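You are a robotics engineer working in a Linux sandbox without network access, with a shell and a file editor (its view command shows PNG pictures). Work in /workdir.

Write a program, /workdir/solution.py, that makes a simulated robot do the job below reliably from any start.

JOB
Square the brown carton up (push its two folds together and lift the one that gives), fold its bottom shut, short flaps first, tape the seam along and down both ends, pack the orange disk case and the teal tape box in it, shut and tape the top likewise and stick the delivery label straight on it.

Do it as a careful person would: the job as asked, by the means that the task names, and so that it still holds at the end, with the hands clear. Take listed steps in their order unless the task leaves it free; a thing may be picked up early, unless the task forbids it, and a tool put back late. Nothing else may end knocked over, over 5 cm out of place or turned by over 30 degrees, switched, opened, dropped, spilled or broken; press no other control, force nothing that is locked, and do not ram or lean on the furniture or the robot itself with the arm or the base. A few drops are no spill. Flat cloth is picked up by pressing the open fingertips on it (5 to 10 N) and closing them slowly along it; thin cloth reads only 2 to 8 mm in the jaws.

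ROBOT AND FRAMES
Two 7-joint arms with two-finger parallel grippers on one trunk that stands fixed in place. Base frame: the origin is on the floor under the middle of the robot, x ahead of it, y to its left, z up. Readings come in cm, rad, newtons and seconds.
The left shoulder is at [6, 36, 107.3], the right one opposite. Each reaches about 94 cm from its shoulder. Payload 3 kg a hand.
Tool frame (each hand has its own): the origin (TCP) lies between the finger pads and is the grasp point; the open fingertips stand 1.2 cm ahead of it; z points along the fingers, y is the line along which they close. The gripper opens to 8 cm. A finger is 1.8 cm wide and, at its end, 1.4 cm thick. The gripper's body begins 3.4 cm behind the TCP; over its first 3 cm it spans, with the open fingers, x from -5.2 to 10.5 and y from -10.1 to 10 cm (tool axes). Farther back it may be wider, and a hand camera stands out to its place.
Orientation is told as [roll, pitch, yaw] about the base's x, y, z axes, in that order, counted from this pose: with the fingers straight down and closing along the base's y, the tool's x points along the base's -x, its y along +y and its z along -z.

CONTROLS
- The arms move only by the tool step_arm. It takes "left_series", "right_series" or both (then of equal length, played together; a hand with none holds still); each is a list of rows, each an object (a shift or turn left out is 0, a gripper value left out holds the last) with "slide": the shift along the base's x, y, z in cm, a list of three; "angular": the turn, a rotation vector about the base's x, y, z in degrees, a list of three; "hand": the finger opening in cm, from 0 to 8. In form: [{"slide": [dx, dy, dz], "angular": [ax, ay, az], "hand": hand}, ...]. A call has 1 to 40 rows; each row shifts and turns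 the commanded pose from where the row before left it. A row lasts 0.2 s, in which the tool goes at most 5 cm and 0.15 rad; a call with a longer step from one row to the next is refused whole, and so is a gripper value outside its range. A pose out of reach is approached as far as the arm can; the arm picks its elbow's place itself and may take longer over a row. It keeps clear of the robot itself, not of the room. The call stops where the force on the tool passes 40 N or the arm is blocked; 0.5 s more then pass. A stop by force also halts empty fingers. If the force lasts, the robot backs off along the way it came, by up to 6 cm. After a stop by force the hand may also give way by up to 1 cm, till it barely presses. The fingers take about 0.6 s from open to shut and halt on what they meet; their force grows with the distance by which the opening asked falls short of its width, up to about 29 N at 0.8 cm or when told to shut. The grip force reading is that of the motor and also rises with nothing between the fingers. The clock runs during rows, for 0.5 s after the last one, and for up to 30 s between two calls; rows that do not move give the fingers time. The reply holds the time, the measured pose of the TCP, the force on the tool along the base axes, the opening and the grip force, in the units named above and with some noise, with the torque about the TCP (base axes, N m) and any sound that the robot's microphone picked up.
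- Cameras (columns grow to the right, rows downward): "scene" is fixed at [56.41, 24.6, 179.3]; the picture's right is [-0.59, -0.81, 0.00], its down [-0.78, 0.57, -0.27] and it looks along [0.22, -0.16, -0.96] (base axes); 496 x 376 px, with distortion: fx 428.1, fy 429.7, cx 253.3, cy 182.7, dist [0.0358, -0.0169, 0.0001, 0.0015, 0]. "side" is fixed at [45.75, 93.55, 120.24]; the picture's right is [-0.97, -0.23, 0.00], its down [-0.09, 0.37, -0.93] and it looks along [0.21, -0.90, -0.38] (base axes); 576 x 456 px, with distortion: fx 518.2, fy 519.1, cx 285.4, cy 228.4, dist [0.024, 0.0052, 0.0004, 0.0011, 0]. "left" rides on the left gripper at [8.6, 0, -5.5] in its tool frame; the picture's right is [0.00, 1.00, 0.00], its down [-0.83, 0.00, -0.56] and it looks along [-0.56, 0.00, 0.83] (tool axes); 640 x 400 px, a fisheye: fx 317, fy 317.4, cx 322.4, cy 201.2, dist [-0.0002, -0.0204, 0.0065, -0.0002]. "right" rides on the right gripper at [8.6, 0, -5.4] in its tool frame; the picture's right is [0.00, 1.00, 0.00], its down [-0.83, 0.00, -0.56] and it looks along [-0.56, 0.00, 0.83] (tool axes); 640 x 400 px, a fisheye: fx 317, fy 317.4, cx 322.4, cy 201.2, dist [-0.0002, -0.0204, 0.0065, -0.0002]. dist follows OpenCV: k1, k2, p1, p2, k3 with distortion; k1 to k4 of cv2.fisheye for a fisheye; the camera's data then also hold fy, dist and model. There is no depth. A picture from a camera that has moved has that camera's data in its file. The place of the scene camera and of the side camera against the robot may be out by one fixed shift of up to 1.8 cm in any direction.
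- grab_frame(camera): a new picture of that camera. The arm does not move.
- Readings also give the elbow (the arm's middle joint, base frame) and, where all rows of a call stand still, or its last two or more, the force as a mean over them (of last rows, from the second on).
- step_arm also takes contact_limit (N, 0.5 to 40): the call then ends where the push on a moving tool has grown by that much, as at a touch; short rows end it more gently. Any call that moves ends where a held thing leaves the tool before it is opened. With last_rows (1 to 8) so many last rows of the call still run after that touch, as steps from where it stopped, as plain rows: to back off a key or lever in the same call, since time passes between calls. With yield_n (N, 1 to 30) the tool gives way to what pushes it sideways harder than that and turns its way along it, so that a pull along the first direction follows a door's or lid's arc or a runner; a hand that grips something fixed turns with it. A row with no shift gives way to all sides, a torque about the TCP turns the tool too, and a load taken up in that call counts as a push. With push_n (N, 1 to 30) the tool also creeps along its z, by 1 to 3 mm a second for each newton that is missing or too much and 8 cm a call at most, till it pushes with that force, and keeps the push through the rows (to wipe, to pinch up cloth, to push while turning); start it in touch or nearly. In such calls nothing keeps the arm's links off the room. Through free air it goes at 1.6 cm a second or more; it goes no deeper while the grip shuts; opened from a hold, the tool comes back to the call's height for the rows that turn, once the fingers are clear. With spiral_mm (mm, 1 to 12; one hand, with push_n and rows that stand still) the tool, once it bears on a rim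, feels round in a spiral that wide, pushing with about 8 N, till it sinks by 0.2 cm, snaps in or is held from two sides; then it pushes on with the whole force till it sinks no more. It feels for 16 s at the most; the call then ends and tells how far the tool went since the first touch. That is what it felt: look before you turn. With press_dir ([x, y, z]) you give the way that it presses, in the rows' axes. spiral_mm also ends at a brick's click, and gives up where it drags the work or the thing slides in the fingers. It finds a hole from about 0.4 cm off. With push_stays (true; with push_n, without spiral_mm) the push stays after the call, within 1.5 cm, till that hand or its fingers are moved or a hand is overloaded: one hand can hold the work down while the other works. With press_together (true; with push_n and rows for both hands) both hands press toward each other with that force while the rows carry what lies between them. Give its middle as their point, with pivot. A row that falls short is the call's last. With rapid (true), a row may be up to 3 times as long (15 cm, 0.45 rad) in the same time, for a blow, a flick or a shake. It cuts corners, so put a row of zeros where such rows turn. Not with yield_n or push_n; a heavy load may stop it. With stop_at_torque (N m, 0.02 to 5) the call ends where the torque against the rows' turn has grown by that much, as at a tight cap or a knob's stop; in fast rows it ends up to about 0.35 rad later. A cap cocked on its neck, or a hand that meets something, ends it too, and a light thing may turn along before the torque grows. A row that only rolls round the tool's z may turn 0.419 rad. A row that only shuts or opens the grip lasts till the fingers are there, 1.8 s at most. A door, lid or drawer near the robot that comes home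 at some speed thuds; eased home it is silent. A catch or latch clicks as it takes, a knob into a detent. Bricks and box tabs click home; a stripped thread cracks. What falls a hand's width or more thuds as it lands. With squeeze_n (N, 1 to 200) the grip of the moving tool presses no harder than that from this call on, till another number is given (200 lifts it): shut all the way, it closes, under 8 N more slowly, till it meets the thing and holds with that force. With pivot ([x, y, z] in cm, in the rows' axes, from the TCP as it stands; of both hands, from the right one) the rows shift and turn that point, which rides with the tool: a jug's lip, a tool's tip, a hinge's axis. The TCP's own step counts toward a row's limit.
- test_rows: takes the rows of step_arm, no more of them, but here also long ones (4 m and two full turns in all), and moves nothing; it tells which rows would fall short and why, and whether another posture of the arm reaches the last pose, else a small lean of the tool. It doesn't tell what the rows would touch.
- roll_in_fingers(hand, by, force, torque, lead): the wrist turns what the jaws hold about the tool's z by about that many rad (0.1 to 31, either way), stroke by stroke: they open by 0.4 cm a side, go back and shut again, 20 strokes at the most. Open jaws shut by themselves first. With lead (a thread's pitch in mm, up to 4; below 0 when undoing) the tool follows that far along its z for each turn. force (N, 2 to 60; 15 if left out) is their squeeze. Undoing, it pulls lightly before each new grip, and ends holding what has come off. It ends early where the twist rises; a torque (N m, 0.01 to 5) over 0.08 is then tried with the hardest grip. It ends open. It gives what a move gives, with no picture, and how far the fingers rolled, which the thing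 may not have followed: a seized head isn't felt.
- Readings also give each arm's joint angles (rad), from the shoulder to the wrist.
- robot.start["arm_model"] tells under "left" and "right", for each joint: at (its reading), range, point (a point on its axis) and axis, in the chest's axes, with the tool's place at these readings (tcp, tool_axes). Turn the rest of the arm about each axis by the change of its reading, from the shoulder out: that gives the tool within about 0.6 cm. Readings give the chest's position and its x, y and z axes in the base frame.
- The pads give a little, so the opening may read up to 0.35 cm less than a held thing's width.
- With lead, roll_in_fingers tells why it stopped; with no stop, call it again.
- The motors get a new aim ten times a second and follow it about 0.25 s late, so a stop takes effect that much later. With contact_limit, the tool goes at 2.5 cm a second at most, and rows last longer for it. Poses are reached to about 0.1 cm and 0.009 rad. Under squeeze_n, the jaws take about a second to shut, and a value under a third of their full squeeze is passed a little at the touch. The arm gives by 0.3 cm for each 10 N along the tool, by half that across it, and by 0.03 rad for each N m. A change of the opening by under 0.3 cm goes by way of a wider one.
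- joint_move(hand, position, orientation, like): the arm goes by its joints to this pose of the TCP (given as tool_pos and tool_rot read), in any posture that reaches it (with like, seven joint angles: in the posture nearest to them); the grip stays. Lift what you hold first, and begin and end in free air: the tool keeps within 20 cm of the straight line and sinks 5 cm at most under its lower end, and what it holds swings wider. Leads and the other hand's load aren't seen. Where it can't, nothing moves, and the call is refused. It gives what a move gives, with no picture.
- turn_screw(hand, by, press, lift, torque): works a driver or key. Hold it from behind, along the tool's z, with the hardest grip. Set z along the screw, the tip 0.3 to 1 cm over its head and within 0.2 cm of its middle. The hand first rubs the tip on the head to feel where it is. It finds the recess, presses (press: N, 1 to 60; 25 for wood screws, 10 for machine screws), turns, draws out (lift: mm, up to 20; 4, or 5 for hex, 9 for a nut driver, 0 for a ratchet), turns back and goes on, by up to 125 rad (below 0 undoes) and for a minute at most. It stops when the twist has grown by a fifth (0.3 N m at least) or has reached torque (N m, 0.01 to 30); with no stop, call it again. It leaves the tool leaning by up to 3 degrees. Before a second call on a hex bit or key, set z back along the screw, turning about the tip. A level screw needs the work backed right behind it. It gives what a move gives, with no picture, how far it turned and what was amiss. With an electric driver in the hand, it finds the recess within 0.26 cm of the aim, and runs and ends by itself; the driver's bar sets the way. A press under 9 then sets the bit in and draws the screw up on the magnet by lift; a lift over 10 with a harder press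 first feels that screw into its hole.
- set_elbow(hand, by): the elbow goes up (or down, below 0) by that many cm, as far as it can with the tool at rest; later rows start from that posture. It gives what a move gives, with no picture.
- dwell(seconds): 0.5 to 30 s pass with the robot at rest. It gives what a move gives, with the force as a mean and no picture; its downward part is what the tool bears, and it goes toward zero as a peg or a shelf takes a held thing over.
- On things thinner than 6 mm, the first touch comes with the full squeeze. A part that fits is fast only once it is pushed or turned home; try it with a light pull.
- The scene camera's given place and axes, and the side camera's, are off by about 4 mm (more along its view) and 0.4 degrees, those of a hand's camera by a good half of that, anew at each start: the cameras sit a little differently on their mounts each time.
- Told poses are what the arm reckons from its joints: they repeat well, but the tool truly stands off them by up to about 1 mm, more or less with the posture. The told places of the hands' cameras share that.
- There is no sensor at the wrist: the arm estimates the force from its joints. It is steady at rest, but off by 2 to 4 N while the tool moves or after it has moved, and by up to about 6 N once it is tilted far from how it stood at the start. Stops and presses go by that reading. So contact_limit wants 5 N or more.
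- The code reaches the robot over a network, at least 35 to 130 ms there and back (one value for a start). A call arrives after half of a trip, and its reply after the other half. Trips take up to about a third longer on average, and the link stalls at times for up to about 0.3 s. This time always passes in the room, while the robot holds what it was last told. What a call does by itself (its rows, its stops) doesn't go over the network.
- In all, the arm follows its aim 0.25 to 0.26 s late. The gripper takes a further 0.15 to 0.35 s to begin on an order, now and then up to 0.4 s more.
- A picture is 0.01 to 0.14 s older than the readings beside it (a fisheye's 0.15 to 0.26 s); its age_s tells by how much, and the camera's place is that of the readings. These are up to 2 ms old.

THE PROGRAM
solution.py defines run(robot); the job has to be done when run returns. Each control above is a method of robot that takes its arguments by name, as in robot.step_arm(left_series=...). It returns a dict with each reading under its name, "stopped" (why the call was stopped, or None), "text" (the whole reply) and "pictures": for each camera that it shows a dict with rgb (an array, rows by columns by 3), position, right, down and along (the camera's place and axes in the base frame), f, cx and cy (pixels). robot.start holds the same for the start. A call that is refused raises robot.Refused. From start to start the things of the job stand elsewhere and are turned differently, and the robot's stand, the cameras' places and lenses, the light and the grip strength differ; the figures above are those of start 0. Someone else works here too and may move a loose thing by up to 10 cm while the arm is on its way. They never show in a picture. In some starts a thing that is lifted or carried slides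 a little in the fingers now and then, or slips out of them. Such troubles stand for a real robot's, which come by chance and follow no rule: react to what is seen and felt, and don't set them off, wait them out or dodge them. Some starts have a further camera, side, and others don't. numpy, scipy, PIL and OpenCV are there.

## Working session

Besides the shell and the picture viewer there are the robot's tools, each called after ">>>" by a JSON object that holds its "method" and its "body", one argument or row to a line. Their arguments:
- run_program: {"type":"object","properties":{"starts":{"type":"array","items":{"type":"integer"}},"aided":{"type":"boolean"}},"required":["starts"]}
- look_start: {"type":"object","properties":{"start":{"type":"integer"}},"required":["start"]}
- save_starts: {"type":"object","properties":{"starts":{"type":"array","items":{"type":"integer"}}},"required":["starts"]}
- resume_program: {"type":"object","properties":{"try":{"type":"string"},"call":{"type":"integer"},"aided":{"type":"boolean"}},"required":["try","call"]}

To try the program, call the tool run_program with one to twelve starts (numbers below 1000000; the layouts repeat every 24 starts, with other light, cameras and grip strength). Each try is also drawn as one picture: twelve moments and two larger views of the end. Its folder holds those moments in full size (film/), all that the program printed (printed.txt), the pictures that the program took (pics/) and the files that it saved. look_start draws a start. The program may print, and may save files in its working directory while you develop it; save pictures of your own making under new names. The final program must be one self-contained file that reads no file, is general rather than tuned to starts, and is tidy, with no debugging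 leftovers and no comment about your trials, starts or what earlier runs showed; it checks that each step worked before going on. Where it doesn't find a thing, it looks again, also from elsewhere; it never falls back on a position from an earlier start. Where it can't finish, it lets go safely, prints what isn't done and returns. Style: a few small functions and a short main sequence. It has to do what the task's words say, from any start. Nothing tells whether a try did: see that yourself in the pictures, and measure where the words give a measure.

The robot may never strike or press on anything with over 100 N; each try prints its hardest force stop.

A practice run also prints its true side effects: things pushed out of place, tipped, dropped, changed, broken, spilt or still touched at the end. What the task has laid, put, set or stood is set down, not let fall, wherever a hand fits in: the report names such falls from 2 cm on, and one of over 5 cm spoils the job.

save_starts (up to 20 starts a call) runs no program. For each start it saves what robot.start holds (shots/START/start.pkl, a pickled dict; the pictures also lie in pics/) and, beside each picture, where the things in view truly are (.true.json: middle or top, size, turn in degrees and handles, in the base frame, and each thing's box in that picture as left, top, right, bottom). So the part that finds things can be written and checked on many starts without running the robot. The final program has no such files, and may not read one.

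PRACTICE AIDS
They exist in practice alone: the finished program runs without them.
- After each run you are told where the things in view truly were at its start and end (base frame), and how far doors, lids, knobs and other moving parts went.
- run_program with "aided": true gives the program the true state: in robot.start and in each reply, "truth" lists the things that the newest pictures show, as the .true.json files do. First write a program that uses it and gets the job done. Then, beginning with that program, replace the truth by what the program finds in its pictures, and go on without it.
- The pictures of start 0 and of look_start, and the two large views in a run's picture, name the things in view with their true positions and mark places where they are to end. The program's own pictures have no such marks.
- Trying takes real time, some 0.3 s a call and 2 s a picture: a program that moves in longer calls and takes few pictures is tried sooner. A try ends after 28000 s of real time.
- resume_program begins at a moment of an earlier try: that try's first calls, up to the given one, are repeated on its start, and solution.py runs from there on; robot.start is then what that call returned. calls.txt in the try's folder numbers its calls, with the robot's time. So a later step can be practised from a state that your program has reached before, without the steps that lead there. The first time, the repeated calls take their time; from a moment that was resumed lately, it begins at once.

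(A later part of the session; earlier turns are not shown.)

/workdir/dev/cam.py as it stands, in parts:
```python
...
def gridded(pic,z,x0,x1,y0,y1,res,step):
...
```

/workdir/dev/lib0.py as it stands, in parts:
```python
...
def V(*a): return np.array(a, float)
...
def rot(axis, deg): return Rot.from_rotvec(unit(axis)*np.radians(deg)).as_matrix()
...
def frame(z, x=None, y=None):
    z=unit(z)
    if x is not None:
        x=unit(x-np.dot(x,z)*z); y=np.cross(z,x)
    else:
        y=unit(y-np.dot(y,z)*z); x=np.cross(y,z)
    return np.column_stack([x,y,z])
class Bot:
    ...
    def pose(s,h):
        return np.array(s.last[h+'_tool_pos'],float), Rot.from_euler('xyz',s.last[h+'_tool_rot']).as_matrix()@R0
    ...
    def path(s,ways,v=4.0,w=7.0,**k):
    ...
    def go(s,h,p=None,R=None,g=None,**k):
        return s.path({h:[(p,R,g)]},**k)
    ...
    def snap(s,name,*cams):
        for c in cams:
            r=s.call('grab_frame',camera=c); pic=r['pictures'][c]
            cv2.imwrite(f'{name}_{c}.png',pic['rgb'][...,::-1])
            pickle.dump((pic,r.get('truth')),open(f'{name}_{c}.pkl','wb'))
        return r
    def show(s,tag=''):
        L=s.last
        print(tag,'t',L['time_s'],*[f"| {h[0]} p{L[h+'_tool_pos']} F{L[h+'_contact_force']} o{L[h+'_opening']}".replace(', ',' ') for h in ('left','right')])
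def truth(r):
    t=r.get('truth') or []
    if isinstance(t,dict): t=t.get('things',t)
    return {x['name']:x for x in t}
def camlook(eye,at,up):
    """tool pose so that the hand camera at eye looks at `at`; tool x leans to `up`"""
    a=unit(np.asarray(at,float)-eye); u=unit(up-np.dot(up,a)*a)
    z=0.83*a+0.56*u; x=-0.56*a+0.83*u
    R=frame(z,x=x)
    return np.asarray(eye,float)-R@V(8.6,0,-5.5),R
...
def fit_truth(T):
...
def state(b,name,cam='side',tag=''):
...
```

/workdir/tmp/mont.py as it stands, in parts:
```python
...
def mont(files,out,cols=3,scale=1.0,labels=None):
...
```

```bash
cd /workdir; cat > dev/ik.py <<'EOF'
import numpy as np, pickle
from scipy.spatial.transform import Rotation as Rot
S=pickle.load(open('/workdir/shots/14/start.pkl','rb'))
CH=np.array([0,0,107.3])
def rod(a,t):
    K=np.array([[0,-a[2],a[1]],[a[2],0,-a[0]],[-a[1],a[0],0]]); return np.eye(3)+np.sin(t)*K+(1-np.cos(t))*K@K
def fk(h,q):
    m=S['arm_model'][h]; R=np.eye(3); t=np.zeros(3); P=[];A=[]
    for a,p,q0,qi in zip(m['axis'],m['point'],m['at'],q):
        a=np.array(a)/np.linalg.norm(a); p=np.array(p)
        P.append(R@p+t+CH); A.append(R@a)
        Q=rod(a,qi-q0); t=t+R@(p-Q@p); R=R@Q
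    return R@np.array(m['tcp'])+t+CH, R@np.array(m['tool_axes']).T, np.array(P), np.array(A)
def lim(h): return np.array(S['arm_model'][h]['range'])
def ik(h,q,p,R,it=30,avoid=0.25):
    q=np.array(q,float); lo,hi=lim(h).T
    for _ in range(it):
        pp,RR,P,A=fk(h,q)
        e=np.r_[(p-pp)/30,Rot.from_matrix(R@RR.T).as_rotvec()]
        J=np.vstack([np.cross(A,pp-P).T/30,A.T])
        Ji=J.T@np.linalg.inv(J@J.T+1e-4*np.eye(6))
        g=np.clip(lo+0.5-q,0,None)-np.clip(q-hi+0.5,0,None)
        dq=Ji@e+(np.eye(7)-Ji@J)@g*avoid
        dq*=min(1,0.2/(np.abs(dq).max()+1e-9))
        q=np.clip(q+dq,lo,hi)
        if np.abs(e).max()<2e-4 and _>2: break
    pp,RR,P,A=fk(h,q)
    return q,np.linalg.norm(p-pp),Rot.from_matrix(R@RR.T).magnitude(),P
def follow(h,q,way,verbose=True,tag=None):
    q=np.array(q,float); lo,hi=lim(h).T; worst=9
    for k,(p,R) in enumerate(way):
        p0,R0,_,_=fk(h,q); rv=Rot.from_matrix(R@R0.T).as_rotvec()
        n=int(max(1,np.linalg.norm(p-p0)/4,np.linalg.norm(rv)/0.12)); wm=9; we=0
        for i in range(1,n+1):
            q,ep,er,P=ik(h,q,p0+(p-p0)*i/n,Rot.from_rotvec(rv*i/n).as_matrix()@R0)
            wm=min(wm,np.minimum(q-lo,hi-q).min()); we=max(we,ep+er*10)
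        worst=min(worst,wm if we<0.3 else -we)
        if verbose: print(tag[k] if tag else k,'q',np.round(q,2),'margin %.2f err %.2f'%(wm,we),'elbow',np.round(P[3]),'wrist',np.round(P[4]))
    return q,worst
Q0={h:np.array(S['arm_model'][h]['at']) for h in ('left','right')}
EOF
cat > tmp/t1.py <<'EOF'
import sys; sys.path.insert(0,'/workdir/dev')
from lib0 import *; from ik import *
def gunR(gx,gz): return np.column_stack([gx,np.cross(gz,gx),gz])
for name,Tg in (('cam rear',np.diag([-1.,1,-1])),('cam front',np.diag([1.,-1,-1]))):
  tcp=V(-19,3.5,0)
  for mode in ('x','y'):
    print('==',name,'seam',mode)
    way=[]
    if name=='cam front': way.append((V(68,-32,95),rot(Z,90)@R0))
    way+=[(V(70,-35,78),Tg),(V(70,-35,110),Tg)]
    gz,trav=(-Y,-X) if mode=='x' else (-X,Y)
    c=V(68,0,0)
    def gp(s,z,lean):
        gx=-Z*np.cos(np.radians(lean))-trav*np.sin(np.radians(lean)); G=gunR(gx,gz)
        return c+trav*s+Z*z+G@tcp,G@Tg
    if mode=='y': way.append((V(60,-25,112),gunR(-Y,-X)@Tg))
    for top in (92.5,85):
        way+=[gp(-12,top-4,0),gp(-12,top+1,0),gp(10,top+1,20),gp(12,top-4,60)]
    follow('right',Q0['right'],way)
EOF
python3 tmp/t1.py
```

```text
== cam rear seam x
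0 q [ 0.05  0.71 -0.03  1.84  0.04  0.6  -0.01] margin 0.73 err 0.00 elbow [ 33. -35. 126.] wrist [ 61. -35.  99.]
1 q [ 0.06  0.27 -0.05  1.64  0.01  1.23  0.01] margin 1.11 err 0.00 elbow [ 22. -35. 136.] wrist [ 61. -35. 131.]
2 q [0.04 1.12 0.43 0.81 1.28 1.23 1.25] margin 0.48 err 0.00 elbow [ 38. -31. 114.] wrist [ 75. -21. 110.]
3 q [0.04 1.07 0.43 0.79 1.27 1.23 1.33] margin 0.66 err 0.00 elbow [ 37. -31. 116.] wrist [ 75. -21. 115.]
4 q [-0.3   0.11  0.67  2.21  1.77  1.26  0.45] margin 0.83 err 0.00 elbow [ 17. -34. 138.] wrist [ 48. -21. 119.]
5 q [-0.26  0.04  0.71  2.61  1.96  1.34 -0.6 ] margin 0.43 err 0.00 elbow [ 15. -33. 139.] wrist [ 37. -21. 109.]
6 q [0.05 1.24 0.41 0.76 1.29 1.24 1.17] margin 0.49 err 0.00 elbow [ 38. -31. 110.] wrist [ 75. -21. 103.]
7 q [0.04 1.15 0.42 0.81 1.29 1.23 1.22] margin 0.58 err 0.00 elbow [ 38. -31. 113.] wrist [ 75. -21. 108.]
8 q [-0.29  0.28  0.66  2.22  1.75  1.22  0.29] margin 0.78 err 0.00 elbow [ 22. -35. 136.] wrist [ 50. -21. 112.]
9 q [-0.24  0.33  0.67  2.54  1.9   1.26 -0.81] margin 0.49 err 0.00 elbow [ 23. -35. 135.] wrist [ 39. -21. 102.]
== cam rear seam y
0 q [ 0.05  0.71 -0.03  1.84  0.04  0.6  -0.01] margin 0.73 err 0.00 elbow [ 33. -35. 126.] wrist [ 61. -35.  99.]
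1 q [ 0.06  0.27 -0.05  1.64  0.01  1.23  0.01] margin 1.11 err 0.00 elbow [ 22. -35. 136.] wrist [ 61. -35. 131.]
2 q [-1.2  -1.58  1.48  2.48  2.86  0.55  0.13] margin 0.00 err 1.33 elbow [  2.  -4. 108.] wrist [ 39. -16. 111.]
3 q [-1.38 -1.71  1.55  2.06  2.86  0.3   1.83] margin 0.00 err 1.74 elbow [  8.  -4. 103.] wrist [ 47.  -7. 105.]
4 q [-1.38 -1.55  1.5   2.05  2.86  0.3   1.75] margin 0.00 err 0.71 elbow [  8.  -3. 108.] wrist [ 47.  -7. 111.]
5 q [-1.82 -1.31  2.07  0.78  2.41 -0.58  1.45] margin 0.00 err 2.82 elbow [ 21.  -7. 112.] wrist [ 47.  22. 111.]
6 q [-2.05 -1.37  2.85  0.59  1.63 -0.58  0.98] margin 0.00 err 7.70 elbow [ 23.  -8. 106.] wrist [ 44.  24. 100.]
7 q [-2.86 -1.73  2.75  0.1   2.49 -0.58 -3.65] margin 0.00 err 62.70 elbow [ 36. -31.  95.] wrist [ 73. -18.  93.]
8 q [-2.86 -1.73  2.86  0.1   2.5  -0.58 -3.65] margin 0.00 err 51.71 elbow [ 35. -30.  95.] wrist [ 73. -18.  92.]
9 q [-2.14 -1.22  2.86  0.66  1.68 -0.58 -3.65] margin 0.00 err 24.68 elbow [ 25. -10. 111.] wrist [ 50.  20. 108.]
10 q [-2.17 -1.32  2.86  0.64  1.62 -0.58 -3.65] margin 0.00 err 32.94 elbow [ 26. -10. 108.] wrist [ 52.  19. 101.]
== cam front seam x
0 q [ 0.09  0.35 -0.02  1.92  0.01  0.87 -1.51] margin 0.75 err 0.00 elbow [ 25. -35. 134.] wrist [ 59. -33. 116.]
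1 q [-0.18  0.72  0.2   1.83 -0.23  0.61 -2.98] margin 0.67 err 0.00 elbow [ 33. -39. 126.] wrist [ 61. -36.  99.]
2 q [-0.25  0.28  0.3   1.64 -0.09  1.24 -3.07] margin 0.58 err 0.00 elbow [ 22. -38. 136.] wrist [ 61. -36. 131.]
3 q [-0.06  1.17  0.69  0.83  1.04  1.14 -1.86] margin 0.50 err 0.00 elbow [ 38. -33. 114.] wrist [ 75. -21. 110.]
4 q [-0.06  1.12  0.7   0.8   1.03  1.15 -1.79] margin 0.61 err 0.00 elbow [ 37. -33. 115.] wrist [ 75. -21. 114.]
5 q [-0.77  0.22  1.18  2.21  1.7   1.15 -2.71] margin 0.79 err 0.00 elbow [ 18. -37. 137.] wrist [ 49. -21. 119.]
6 q [-0.6   0.07  1.05  2.6   1.95  1.31 -3.65] margin 0.00 err 1.00 elbow [ 15. -34. 139.] wrist [ 38. -21. 109.]
7 q [-0.    1.27  0.56  0.77  1.14  1.19 -1.95] margin 0.10 err 0.00 elbow [ 38. -32. 110.] wrist [ 75. -21. 103.]
8 q [-0.02  1.18  0.57  0.81  1.15  1.18 -1.91] margin 0.55 err 0.00 elbow [ 38. -32. 113.] wrist [ 75. -21. 108.]
9 q [-0.52  0.36  0.92  2.21  1.69  1.13 -2.87] margin 0.74 err 0.00 elbow [ 23. -38. 135.] wrist [ 50. -21. 112.]
10 q [ 0.16  0.27  0.27  2.55  1.96  1.38 -3.65] margin 0.00 err 2.68 elbow [ 22. -31. 136.] wrist [ 39. -21. 102.]
== cam front seam y
0 q [ 0.09  0.35 -0.02  1.92  0.01  0.87 -1.51] margin 0.75 err 0.00 elbow [ 25. -35. 134.] wrist [ 59. -33. 116.]
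1 q [-0.18  0.72  0.2   1.83 -0.23  0.61 -2.98] margin 0.67 err 0.00 elbow [ 33. -39. 126.] wrist [ 61. -36.  99.]
2 q [-0.25  0.28  0.3   1.64 -0.09  1.24 -3.07] margin 0.58 err 0.00 elbow [ 22. -38. 136.] wrist [ 61. -36. 131.]
3 q [-1.2  -1.58  1.48  2.48  2.86  0.55 -3.01] margin 0.00 err 1.33 elbow [  2.  -4. 108.] wrist [ 39. -16. 111.]
4 q [-1.38 -1.73  1.55  2.07  2.86  0.32 -1.19] margin 0.00 err 1.01 elbow [  8.  -4. 103.] wrist [ 47.  -7. 105.]
5 q [-1.39 -1.65  1.49  2.07  2.84  0.33 -1.21] margin 0.03 err 0.00 elbow [  8.  -3. 105.] wrist [ 47.  -7. 109.]
6 q [-1.82 -1.31  2.07  0.78  2.41 -0.58 -1.69] margin 0.00 err 2.81 elbow [ 21.  -7. 112.] wrist [ 47.  22. 111.]
7 q [-2.04 -1.37  2.86  0.6   1.6  -0.58 -2.14] margin 0.00 err 7.70 elbow [ 23.  -8. 106.] wrist [44. 24. 99.]
8 q [-2.86 -1.73  2.86  0.1   2.86 -0.58 -3.65] margin 0.00 err 56.25 elbow [ 35. -30.  95.] wrist [ 73. -18.  92.]
9 q [-2.86 -1.73  2.86  0.1   2.86 -0.58 -3.65] margin 0.00 err 49.90 elbow [ 35. -30.  95.] wrist [ 73. -18.  92.]
10 q [-2.86 -1.73  2.68  0.1   2.76 -0.58 -2.7 ] margin 0.00 err 60.89 elbow [ 36. -31.  95.] wrist [ 73. -19.  93.]
11 q [-2.   -1.42  2.84  0.78  1.46 -0.58 -1.84] margin 0.00 err 10.48 elbow [ 22.  -8. 104.] wrist [42. 22. 89.]
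```

```bash
cd /workdir; cat > tmp/t2.py <<'EOF'
import sys,json,glob,pickle; sys.path.insert(0,'/workdir/dev'); sys.path.insert(0,'/workdir/tmp')
from cam import *; from mont import mont
ims=[]
for s in range(24):
    T={}
    for f in glob.glob(f'shots/{s}/pics/*.true.json'):
        for t in json.load(open(f))['things']: T[t['name']]=t
    g=lambda n:(' '.join(f'{v:5.1f}' for v in T[n]['centre'][:2])+f" {T[n]['yaw']:5.0f}") if n in T else ' '*17
    print(f'{s:2d}',*[g(n)+' |' for n in ('brown carton','tape gun','label feeder','orange disk case','teal tape box','carton leaflet')])
    S=pickle.load(open(f'shots/{s}/start.pkl','rb'))
    ims.append(gridded(S['pictures']['scene'],75,45,110,-70,55,0.33,10))
print(list(T))
mont(ims,'tmp/a.png',4,1.0,[str(i) for i in range(24)])
EOF
python3 tmp/t2.py
```

```text
 0  73.2   9.9  -125 |                   |                   |  58.1  30.1    95 |  72.7  38.5  -149 |                   |
 1  70.5   6.5   -90 |                   |                   |  57.6  32.0  -157 |  69.7  31.3    49 |                   |
 2  74.7 -11.5  -109 |                   |                   |  68.5  14.1   100 |  80.3  10.9   -23 |                   |
 3  67.8 -18.3   -69 |                   |  89.7   7.3   -87 |  62.8   6.3  -111 |  78.0   5.2  -174 |                   |
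 4  70.3 -12.7   -62 |                   |  89.6   8.9   -77 |  61.5   6.6    76 |  65.2  16.6   -12 |                   |
 5  65.8  -7.1   -60 |                   |                   |  59.6  12.2   -75 |  80.8  11.1     7 |                   |
 6  63.7 -25.6   -90 |                   |                   |  63.6  -2.3  -152 |  78.0   4.1  -118 |                   |
 7  74.8  -3.1  -101 |                   |                   |  80.4  36.3    29 |  67.7  19.4   -76 |                   |
 8  74.1 -16.2   -81 |                   |                   |  61.3  18.7   106 |  73.9  11.1     3 |                   |
 9  69.2  -6.5   -62 |                   |                   |  70.4  31.3   -46 |  61.7  11.4    82 |                   |
10  63.9 -12.0   -91 |                   |                   |  75.8  10.1   -53 |  63.5  20.0    64 |                   |
11  67.2 -17.0   -81 |                   |  84.5  14.3   -64 |  62.8  19.8     4 |  61.0   3.1   -39 |                   |
12  64.6  -3.0   -80 |                   |                   |  63.9  23.9    86 |  76.6  22.1  -175 |                   |
13                   |                   |                   |  62.6  33.7    46 |  76.0  24.5   152 |                   |
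14  70.3  -3.3  -100 |                   |  92.1  17.5   -90 |  57.4  18.0    -9 |  70.2  26.7   119 |                   |
15  70.5  -3.5   -90 |                   |                   |  76.6  13.6  -176 |  74.0  24.4   -96 |                   |
16  63.8   9.0   -66 |                   |                   |  64.0  29.7  -107 |  77.6  29.5   -90 |                   |
17  68.8  -5.9   -74 |                   |                   |  60.8  19.7    65 |  72.9  20.8   -98 |                   |
18  65.9  -9.1   -80 |                   |                   |  74.2   8.9   116 |  68.0  22.8  -166 |                   |
19  69.7   8.1  -106 |                   |                   |  59.4  28.9    31 |  71.1  27.8   166 |                   |
20  71.7  -6.6   -89 |                   |                   |  61.3  18.3  -102 |  78.7  15.6    64 |                   |
21  66.6 -15.0   -98 |                   |                   |  65.6   4.2   127 |  60.5  16.9    28 |                   |
22  73.5  -9.1   -97 |                   |                   |  78.3  14.6   -92 |  60.0   9.9    11 |                   |
23  73.4 -11.4   -79 |                   |  91.6   7.2  -100 |  74.1   6.4  -115 |  61.2  16.2    96 |                   |
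['brown carton', 'orange disk case', 'brown carton inside', 'teal tape box', 'delivery label', 'brown carton back bottom flap', 'brown carton right bottom flap', 'brown carton front bottom flap', 'brown carton left bottom flap', 'brown carton back wall', 'brown carton right wall', 'brown carton left wall', 'label feeder', 'brown carton back top flap', 'brown carton right top flap', 'brown carton front top flap']
```

View /workdir/tmp/a.png

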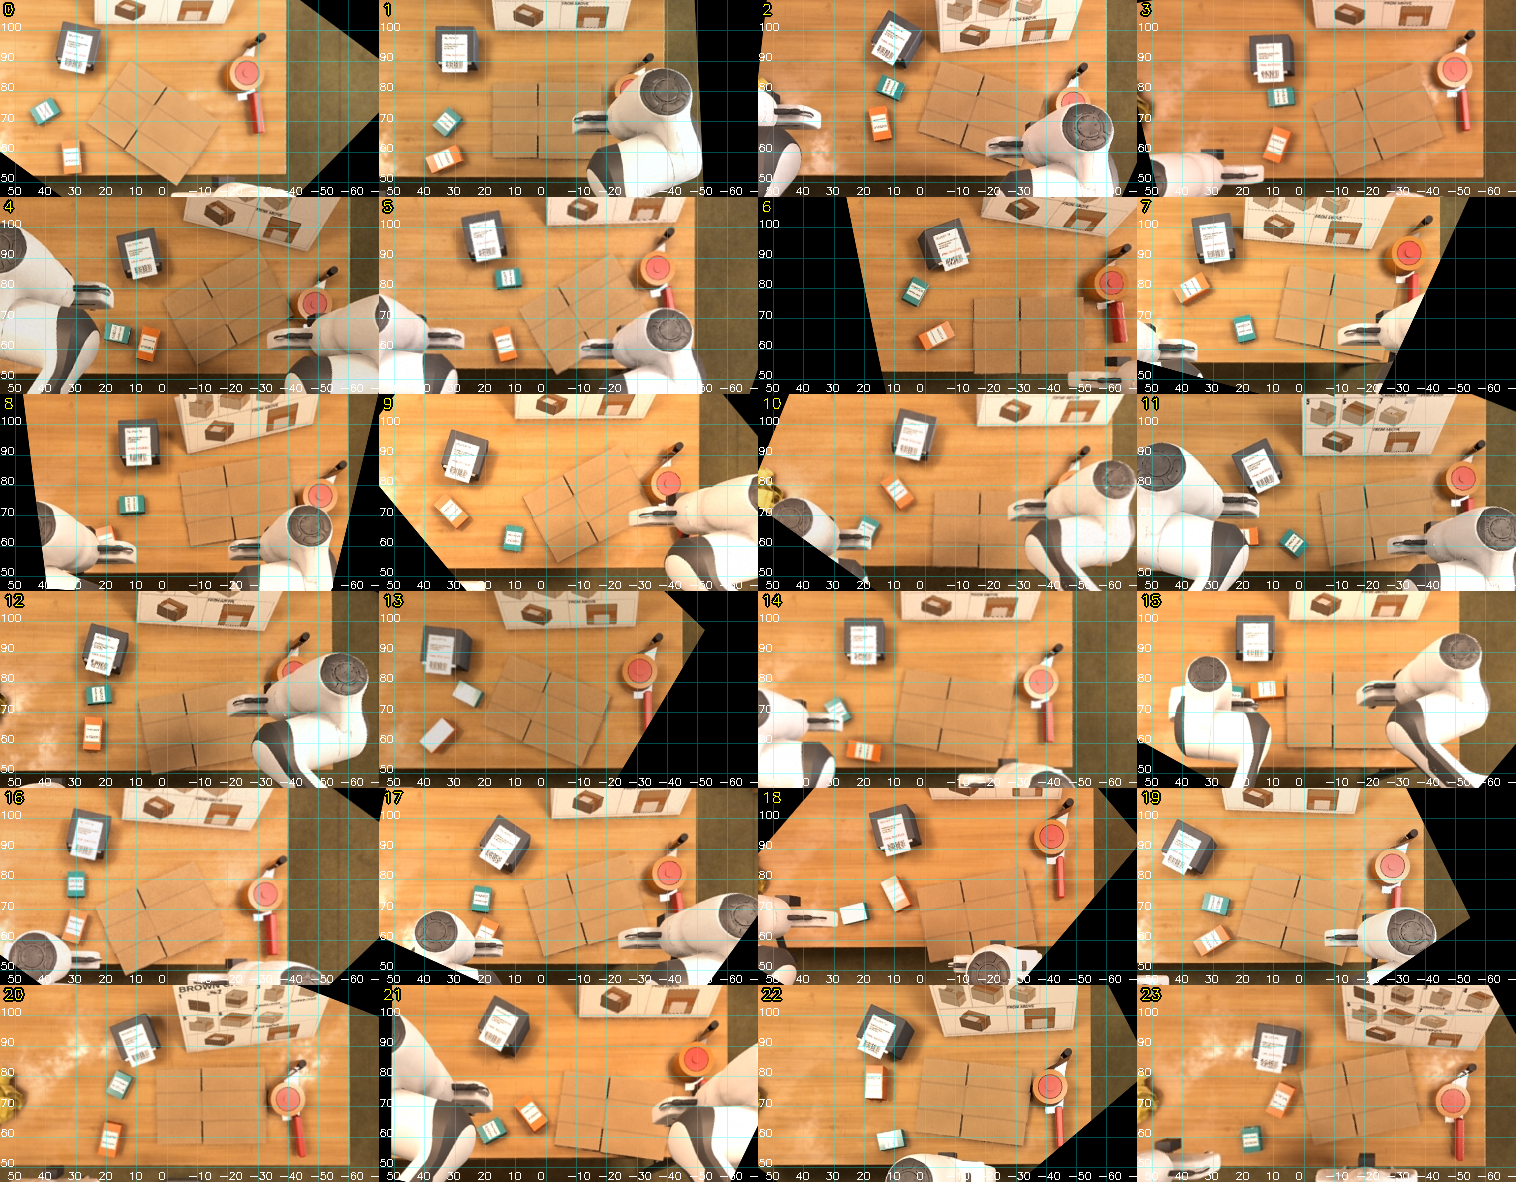

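```bash
cd /workdir; cat > dev/e6.py <<'EOF'
TIP=V(-0.9,0,1.2)
def tipped(edge,R,tip=TIP): return edge-R@tip,R
def side_hand(sg,tilt,roll=0):
    """hand on side sg (+1 left), pointing down and inward by tilt, camera outward"""
    return rot(Y,roll)@rot(X,-sg*tilt)@frame(-Z,x=sg*Y)
HANDS=(('left',1),('right',-1))
def park(b,t,dest):
    c=V(*t['centre']); yaw=(t['yaw']-90+170)%180-170
    R=rot(Z,yaw)@R0; z=75+t['size'][2]-0.5
    p=V(c[0],c[1],z); Rp=rot(Z,-90)@R0
    b.path({'left':[(p+Z*10,R,8),(p,R)]})
    b.go('left',g=0,squeeze_n=20); b.show('grip')
    q=V(*dest,z+0.1)
    b.path({'left':[(p+Z*7,R),(q+Z*7,Rp),(q,Rp)]})
    b.go('left',g=8); b.go('left',q+Z*14)
def flat(T):
    mid,C,th,fl=fit_truth(T); return V(mid[0],mid[1],75),np.degrees(np.arctan2(C[1,0],C[0,0]))
def drag(b,c,yaw,goal):
    R=rot(Z,yaw+90)@R0
    b.path({'right':[(c+Z*10,R,8),(c+Z*2.6,R)]})
    b.go('right',c+Z*1.6,v=0.3,contact_limit=6); b.show('touch')
    z=b.pose('right')[0][2]*Z
    g=V(goal[0],goal[1],0)
    b.path({'right':[(V(c[0],c[1],0)*0.5+g*0.5+z,R),(g+z,R0)]},v=1.2,w=3,push_n=6); b.show('dragged')
    b.go('right',b.pose('right')[0]+Z*12)
def square(b,c):
    A=c+Y*18; B=c-Y*18
    def left(th,gap,dz=0):
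        t=np.radians(th)
        return tipped(B+Y*(15+21*np.cos(t)+gap)+Z*(0.42+21*np.sin(t)+dz),side_hand(1,np.interp(th,[0,10,40,90],[11,15,25,35])))
    def right(th,gap,dz=0):
        cot=1/np.tan(np.radians(max(th,1))); off=min(0,6.5*cot-2.2,10.7*cot-0.7)
        return tipped(B+Y*(off-gap)+Z*(np.interp(th,[0,2,6,16,50],[0.9,0.6,0.45,0.45,0.75])+dz),side_hand(-1,np.interp(th,[16,50],[11,20])))
    b.path({'left':[left(0,2,12)+(5,),left(0,2,1)],'right':[right(0,2,12)+(5,),right(0,2,0.6)]})
    b.path({'left':[left(0,1.5),left(0,-0.6)],'right':[right(0,1.5),right(0,-0.6)]},v=0.4); b.show('pressed')
    seq=[(1,-0.6),(2,-0.6),(4,-0.6),(7,-0.6),(11,-0.5),(16,-0.4)]
    b.path({'left':[left(*s) for s in seq],'right':[right(*s) for s in seq]},v=0.6); b.show('16')
    state(b,'q16')
    seq=[(t,-0.15) for t in range(20,96,5)]+[(99,-0.15)]
    b.path({'left':[left(*s) for s in seq],'right':[right(*s) for s in seq]},v=2); b.show('99')
    state(b,'q99')
    b.path({'left':[left(99,1.5,0.5),left(99,8,0)],'right':[right(99,1.5,0.5),right(99,7,6)]},v=2)
    return state(b,'qfree')
def hug(c,off,roll,gap,g=None):
    return {h:tipped(c+rot(Y,roll+60)@off+Y*sg*(7.85+gap),side_hand(sg,45,roll))+(g,) for h,sg in HANDS}
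def both(b,poses,**k): return b.path({h:[p[h] for p in poses] for h,_ in HANDS},**k)
def tip_over(b,c,dest,ext,off=V(0,0,0)):
    """ext: (x half towards far, z half below) of the box about c before the turn"""
    both(b,[hug(c,off,-60,5,7),hug(c,off,-60,1.5)])
    both(b,[hug(c,off,-60,-0.4)],v=0.5); b.show('hug')
    state(b,'hug')
    way=[]
    for a in range(0,91,6):
        t=np.radians(a); p=c+(dest-c)*a/90; p[2]=75+ext[1]*np.cos(t)+ext[0]*np.sin(t)+1.0
        way.append(hug(p,off,a-60,-0.4))
    both(b,way); b.show('turned')
    p[2]-=0.95
    both(b,[hug(p,off,30,-0.4)],v=0.4); b.show('down')
    state(b,'down')
    both(b,[hug(p,off,30,0.6)],v=0.5); both(b,[hug(p,off,30,6),hug(p+Z*12,off,0,10)])
    return state(b,'stood')
def run_box(b,T):
    xb,yb=66,-8
    b.go('right',V(55,-30,105))
    park(b,T['orange disk case'],(60,40)); park(b,T['teal tape box'],(72,42))
    c,yaw=flat(T); print('flat',c,yaw)
    drag(b,c,yaw,(xb,yb+10.5))
    state(b,'dragged'); c,yaw=flat(b.T); print('flat',c,yaw)
    mid,C,th,fl=square(b,c)
    tip_over(b,V(mid[0],mid[1],85.85),V(xb,yb,0),(12.4,10.85))
def gunR(gx,gz): return np.column_stack([gx,np.cross(gz,gx),gz])
def gstate(b,name,*cams):
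    for cam in cams:
        T=truth(b.snap(name,cam))
    print(name,{n:{k:v for k,v in t.items() if k in('centre','yaw','tilt','size','now')} for n,t in T.items() if 'tape' in n and 'teal' not in n},'Tq',b.last['right_wrist_torque'])
    b.show(name)
def run_gun(b,T):
    G0=rot(Z,2); roller=V(89.8,-33.4,77.9); tcp=V(-19,3.5,0.2); Tg=np.diag([-1.,1,-1])
    p=roller+G0@tcp; R=G0@Tg
    b.path({'right':[(p+Z*15,R,6),(p,R)],'left':[(V(60,35,105),None),(None,None)]})
    b.go('right',g=0); b.show('grip')
    b.go('right',p+Z*8,v=1.5)
    gstate(b,'g0','side')
    def gp(x,z,lean,y=-6):
        gx=-Z*np.cos(np.radians(lean))+X*np.sin(np.radians(lean)); G=gunR(gx,-Y)
        return V(x,y,z+1.25)+G@tcp,G@Tg
    b.path({'right':[(p+Z*30,R),gp(80,84,20)]},v=3,w=5)
    b.go('left',*camlook(V(72,16,88),V(73,-6,80),Z))
    gstate(b,'g1','left','side')
    b.go('right',*gp(80,78,20))
    b.go('right',*gp(80,74.5,20),v=0.4,contact_limit=6); b.show('touch')
    z=(b.pose('right')[0]-gp(80,0,20)[0])[2]; print('z',z)
    b.go('right',*gp(80,z-0.25,20),v=0.3); b.show('press')
    for x in (78,75,71,67):
        b.go('right',*gp(x,z-0.25,20),v=1); b.show(str(x))
    gstate(b,'g2','left','right','side')
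    for lean in (0,-20,-35):
        b.go('right',*gp(67,z-0.1,lean),v=1); b.show(str(lean))
    gstate(b,'g3','left','side')
    for dx,dz in ((1,1),(2,2),(4,3),(6,5)):
        b.go('right',*gp(67-dx,z+dz,-35-dz*6),v=1); gstate(b,f'g4{dx}','left')
    gstate(b,'g5','side')
def run(robot):
    b=Bot(robot); T=truth(robot.start)
    if T['orange disk case']['centre'][1]>25: run_gun(b,T)
    else: run_box(b,T)
EOF
cat dev/lib0.py dev/e6.py > solution.py
cat > tmp/t3.py <<'EOF'
import sys; sys.path.insert(0,'/workdir/dev')
exec(open('/workdir/solution.py').read()); from ik import *
for yb in (2,-15):
  for h,sg in HANDS:
    print(h,yb)
    c=V(67,yb,85.85)
    way=[tipped(V(67,yb+10.5+18*sg,75.5),side_hand(sg,11)),tipped(V(67,yb+7.5*sg,96 if sg>0 else 76),side_hand(sg,35 if sg>0 else 20))]+[hug(c+Z*dz,V(0,0,0),r,0)[h][:2] for r,dz in ((-60,0),(-15,6),(30,1.5),(30,-4))]
    follow(h,Q0[h],way)
EOF
python3 tmp/t3.py
```

```text
left 2
0 q [-0.26  0.71  0.3   1.95 -0.    0.51 -1.59] margin 0.94 err 0.00 elbow [ 32.  40. 126.] wrist [58. 35. 97.]
1 q [-0.37  0.51  0.73  1.91  0.4   0.71 -1.6 ] margin 1.06 err 0.00 elbow [ 27.  38. 132.] wrist [ 58.  23. 114.]
2 q [-0.83  1.49  1.21  2.21 -0.02 -0.51 -2.71] margin 0.07 err 0.00 elbow [ 33.  54. 107.] wrist [47. 20. 93.]
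3 q [-0.6   0.7   0.99  2.06  0.57  0.33 -2.05] margin 0.14 err 0.00 elbow [ 29.  44. 129.] wrist [ 55.  23. 107.]
4 q [-0.34  0.89  0.66  1.58  0.41  1.12 -1.4 ] margin 0.84 err 0.00 elbow [ 35.  41. 122.] wrist [ 66.  27. 104.]
5 q [-0.31  0.99  0.63  1.55  0.39  1.07 -1.44] margin 0.74 err 0.00 elbow [ 36.  41. 119.] wrist [66. 27. 98.]
right 2
0 q [ 0.17  0.84  0.27  1.72 -0.04  0.54 -1.19] margin 0.74 err 0.00 elbow [ 34. -29. 123.] wrist [ 59. -14.  96.]
1 q [ 0.02  0.85  0.41  1.77  0.06  0.46 -1.34] margin 0.87 err 0.00 elbow [ 35. -32. 122.] wrist [ 58. -16.  96.]
2 q [-0.62  1.32  1.02  2.13 -0.33 -0.58 -2.21] margin 0.00 err 0.28 elbow [ 36. -49. 111.] wrist [ 47. -18.  89.]
3 q [-0.61  0.83  1.06  2.05  0.21  0.24 -1.75] margin 0.10 err 0.00 elbow [ 31. -45. 126.] wrist [ 55. -21. 105.]
4 q [-0.38  0.99  0.81  1.56  0.26  1.05 -1.28] margin 0.74 err 0.00 elbow [ 36. -41. 120.] wrist [ 66. -24. 103.]
5 q [-0.35  1.08  0.77  1.52  0.24  1.01 -1.32] margin 0.64 err 0.00 elbow [ 37. -41. 117.] wrist [ 66. -24.  98.]
left -15
0 q [-0.02  0.79  0.34  1.84 -0.11  0.5  -1.26] margin 0.94 err 0.00 elbow [ 34.  34. 124.] wrist [59. 21. 96.]
1 q [-0.05  0.71  0.71  1.65  0.18  0.63 -1.24] margin 0.97 err 0.00 elbow [ 32.  32. 127.] wrist [ 59.   8. 112.]
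2 q [-0.21  1.28  0.93  1.89 -0.18 -0.58 -2.1 ] margin 0.00 err 2.88 elbow [ 38.  36. 112.] wrist [48.  6. 88.]
3 q [-0.19  0.83  0.87  1.83  0.34  0.19 -1.68] margin 0.10 err 0.00 elbow [ 34.  35. 125.] wrist [ 55.   8. 105.]
4 q [-0.05  1.05  0.69  1.34  0.38  1.01 -1.2 ] margin 0.68 err 0.00 elbow [ 37.  32. 118.] wrist [ 66.  11. 102.]
5 q [-0.02  1.15  0.67  1.29  0.37  0.98 -1.25] margin 0.58 err 0.00 elbow [ 38.  32. 114.] wrist [66. 11. 97.]
right -15
0 q [-0.01  0.71  0.19  1.92  0.14  0.49 -1.56] margin 0.71 err 0.00 elbow [ 33. -35. 126.] wrist [ 58. -28.  97.]
1 q [-0.18  0.73  0.34  1.93  0.26  0.5  -1.73] margin 0.99 err 0.00 elbow [ 33. -38. 126.] wrist [ 58. -30.  97.]
2 q [-1.17  1.46  1.2   2.31 -0.06 -0.27 -2.77] margin 0.26 err 0.00 elbow [ 25. -62. 108.] wrist [ 48. -33.  93.]
3 q [-0.96  0.73  1.09  2.12  0.37  0.47 -2.07] margin 0.37 err 0.00 elbow [ 26. -51. 128.] wrist [ 55. -36. 107.]
4 q [-0.61  0.91  0.74  1.61  0.26  1.24 -1.45] margin 0.82 err 0.00 elbow [ 33. -48. 122.] wrist [ 66. -40. 104.]
5 q [-0.58  1.    0.7   1.57  0.23  1.19 -1.49] margin 0.73 err 0.00 elbow [ 34. -48. 119.] wrist [ 67. -39.  99.]
```

```bash
cd /workdir; python3 - <<'EOF'
s=open('dev/e6.py').read()
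s=s.replace("""    return {h:tipped(c+rot(Y,roll+60)@off+Y*sg*(7.85+gap),side_hand(sg,45,roll))+(g,) for h,sg in HANDS}""",
"""    return {h:tipped(c+rot(Y,roll+80)@off+Y*sg*(7.85+gap),rot(Y,roll)@rot(X,-sg*70)@frame(-Z,x=-sg*Y),V(0.9,0,1.2))+(g,) for h,sg in HANDS}""")
s=s.replace("both(b,[hug(c,off,-60,5,7),hug(c,off,-60,1.5)])","both(b,[hug(c+Z*10,off,-80,9,6),hug(c,off,-80,5),hug(c,off,-80,1.5)])")
s=s.replace("hug(c,off,-60,-0.4)","hug(c,off,-80,-0.4)").replace("a-60,-0.4","a-80,-0.4").replace("off,30,","off,10,").replace("hug(p+Z*12,off,0,10)","hug(p+Z*12,off,10,10)")
s=s.replace("V(xb,yb,0),(12.4,10.85))","V(xb,yb,0),(12.4,10.85),V(0,0,2.5))")
s=s.replace("[left(99,1.5,0.5),left(99,8,0)],'right':[right(99,1.5,0.5),right(99,7,6)]","[left(99,1.5,0.5),left(99,12,0)],'right':[right(99,1.5,0.5),right(99,6,18)]")
open('dev/e6.py','w').write(s)
EOF
cat dev/lib0.py dev/e6.py > solution.py
cat > tmp/t3.py <<'EOF'
import sys; sys.path.insert(0,'/workdir/dev')
exec(open('/workdir/solution.py').read()); from ik import *
for yb in (2,-15):
  for h,sg in HANDS:
    print(h,yb)
    c=V(67,yb,85.85)
    way=[tipped(V(67,yb+10.5+18*sg,75.5),side_hand(sg,11)),tipped(V(67,yb+14*sg,96),side_hand(sg,35 if sg>0 else 20))]+[hug(c+Z*dz,V(0,0,2.5),r,g)[h][:2] for r,dz,g in ((-80,10,9),(-80,0,0),(-35,6,0),(10,1.5,0),(10,-3,0))]
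    follow(h,Q0[h],way)
EOF
python3 tmp/t3.py
```

```text
left 2
0 q [-0.26  0.71  0.3   1.95 -0.    0.51 -1.59] margin 0.94 err 0.00 elbow [ 32.  40. 126.] wrist [58. 35. 97.]
1 q [-0.49  0.46  0.73  1.95  0.44  0.77 -1.71] margin 1.05 err 0.00 elbow [ 26.  40. 133.] wrist [ 58.  28. 114.]
2 q [-0.8   0.6   0.86  2.08  1.53  0.99 -0.82] margin 0.96 err 0.00 elbow [ 26.  48. 130.] wrist [ 56.  38. 107.]
3 q [-0.58  0.89  0.81  1.96  1.62  0.83 -1.05] margin 0.84 err 0.00 elbow [ 33.  46. 123.] wrist [58. 29. 98.]
4 q [-0.49  0.7   0.75  1.91  1.34  0.78  0.1 ] margin 0.87 err 0.00 elbow [ 31.  43. 127.] wrist [ 60.  28. 105.]
5 q [-0.32  0.86  0.55  1.69  1.04  1.01  1.01] margin 0.86 err 0.00 elbow [ 34.  41. 123.] wrist [ 64.  29. 100.]
6 q [-0.3   0.96  0.53  1.64  1.03  0.99  0.96] margin 0.77 err 0.00 elbow [ 36.  41. 120.] wrist [64. 29. 95.]
right 2
0 q [ 0.17  0.84  0.27  1.72 -0.04  0.54 -1.19] margin 0.74 err 0.00 elbow [ 34. -29. 123.] wrist [ 59. -14.  96.]
1 q [-0.15  0.42  0.48  1.88  0.2   0.8  -1.42] margin 0.99 err 0.00 elbow [ 26. -35. 133.] wrist [ 58. -22. 116.]
2 q [-0.59  0.54  0.71  2.07  1.67  1.03 -0.85] margin 0.97 err 0.00 elbow [ 27. -44. 131.] wrist [ 56. -34. 107.]
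3 q [-0.4   0.84  0.69  1.93  1.76  0.89 -1.07] margin 0.89 err 0.00 elbow [ 34. -42. 124.] wrist [ 58. -25.  98.]
4 q [-0.33  0.68  0.66  1.87  1.45  0.79  0.08] margin 0.92 err 0.00 elbow [ 31. -39. 128.] wrist [ 60. -24. 105.]
5 q [-0.2   0.86  0.49  1.66  1.13  0.99  1.  ] margin 0.87 err 0.00 elbow [ 35. -38. 122.] wrist [ 64. -25. 100.]
6 q [-0.18  0.95  0.47  1.61  1.12  0.98  0.96] margin 0.77 err 0.00 elbow [ 36. -38. 120.] wrist [ 64. -25.  95.]
left -15
0 q [-0.02  0.79  0.34  1.84 -0.11  0.5  -1.26] margin 0.94 err 0.00 elbow [ 34.  34. 124.] wrist [59. 21. 96.]
1 q [-0.21  0.64  0.76  1.78  0.24  0.63 -1.36] margin 0.98 err 0.00 elbow [ 30.  35. 129.] wrist [ 58.  14. 112.]
2 q [-0.7   1.01  1.23  1.94  1.58  0.45 -1.  ] margin 0.72 err 0.00 elbow [ 33.  48. 122.] wrist [ 57.  21. 108.]
3 q [-0.41  1.25  1.11  1.7   1.67  0.43 -1.23] margin 0.48 err 0.00 elbow [ 38.  42. 114.] wrist [59. 13. 98.]
4 q [-0.28  0.97  0.96  1.69  1.3   0.42  0.13] margin 0.51 err 0.00 elbow [ 35.  37. 121.] wrist [ 59.  11. 105.]
5 q [-0.09  1.02  0.67  1.5   1.04  0.76  1.12] margin 0.70 err 0.00 elbow [ 37.  34. 118.] wrist [63. 12. 99.]
6 q [-0.07  1.12  0.66  1.44  1.03  0.76  1.08] margin 0.61 err 0.00 elbow [ 38.  33. 115.] wrist [64. 12. 95.]
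right -15
0 q [-0.01  0.71  0.19  1.92  0.14  0.49 -1.56] margin 0.71 err 0.00 elbow [ 33. -35. 126.] wrist [ 58. -28.  97.]
1 q [-0.28  0.32  0.31  1.95  0.32  0.9  -1.75] margin 1.05 err 0.00 elbow [ 24. -38. 135.] wrist [ 58. -36. 117.]
2 q [-0.6   0.49  0.35  2.02  1.48  1.36 -0.74] margin 1.02 err 0.00 elbow [ 26. -46. 131.] wrist [ 55. -51. 106.]
3 q [-0.48  0.7   0.4   1.99  1.59  1.21 -0.94] margin 1.01 err 0.00 elbow [ 31. -45. 127.] wrist [ 57. -42.  97.]
4 q [-0.39  0.57  0.34  1.93  1.35  1.14  0.09] margin 1.04 err 0.00 elbow [ 29. -42. 130.] wrist [ 60. -41. 105.]
5 q [-0.29  0.79  0.24  1.67  1.09  1.3   0.93] margin 0.94 err 0.00 elbow [ 33. -42. 124.] wrist [ 65. -42. 100.]
6 q [-0.28  0.88  0.23  1.63  1.09  1.28  0.88] margin 0.84 err 0.00 elbow [ 35. -42. 121.] wrist [ 65. -42.  96.]
```

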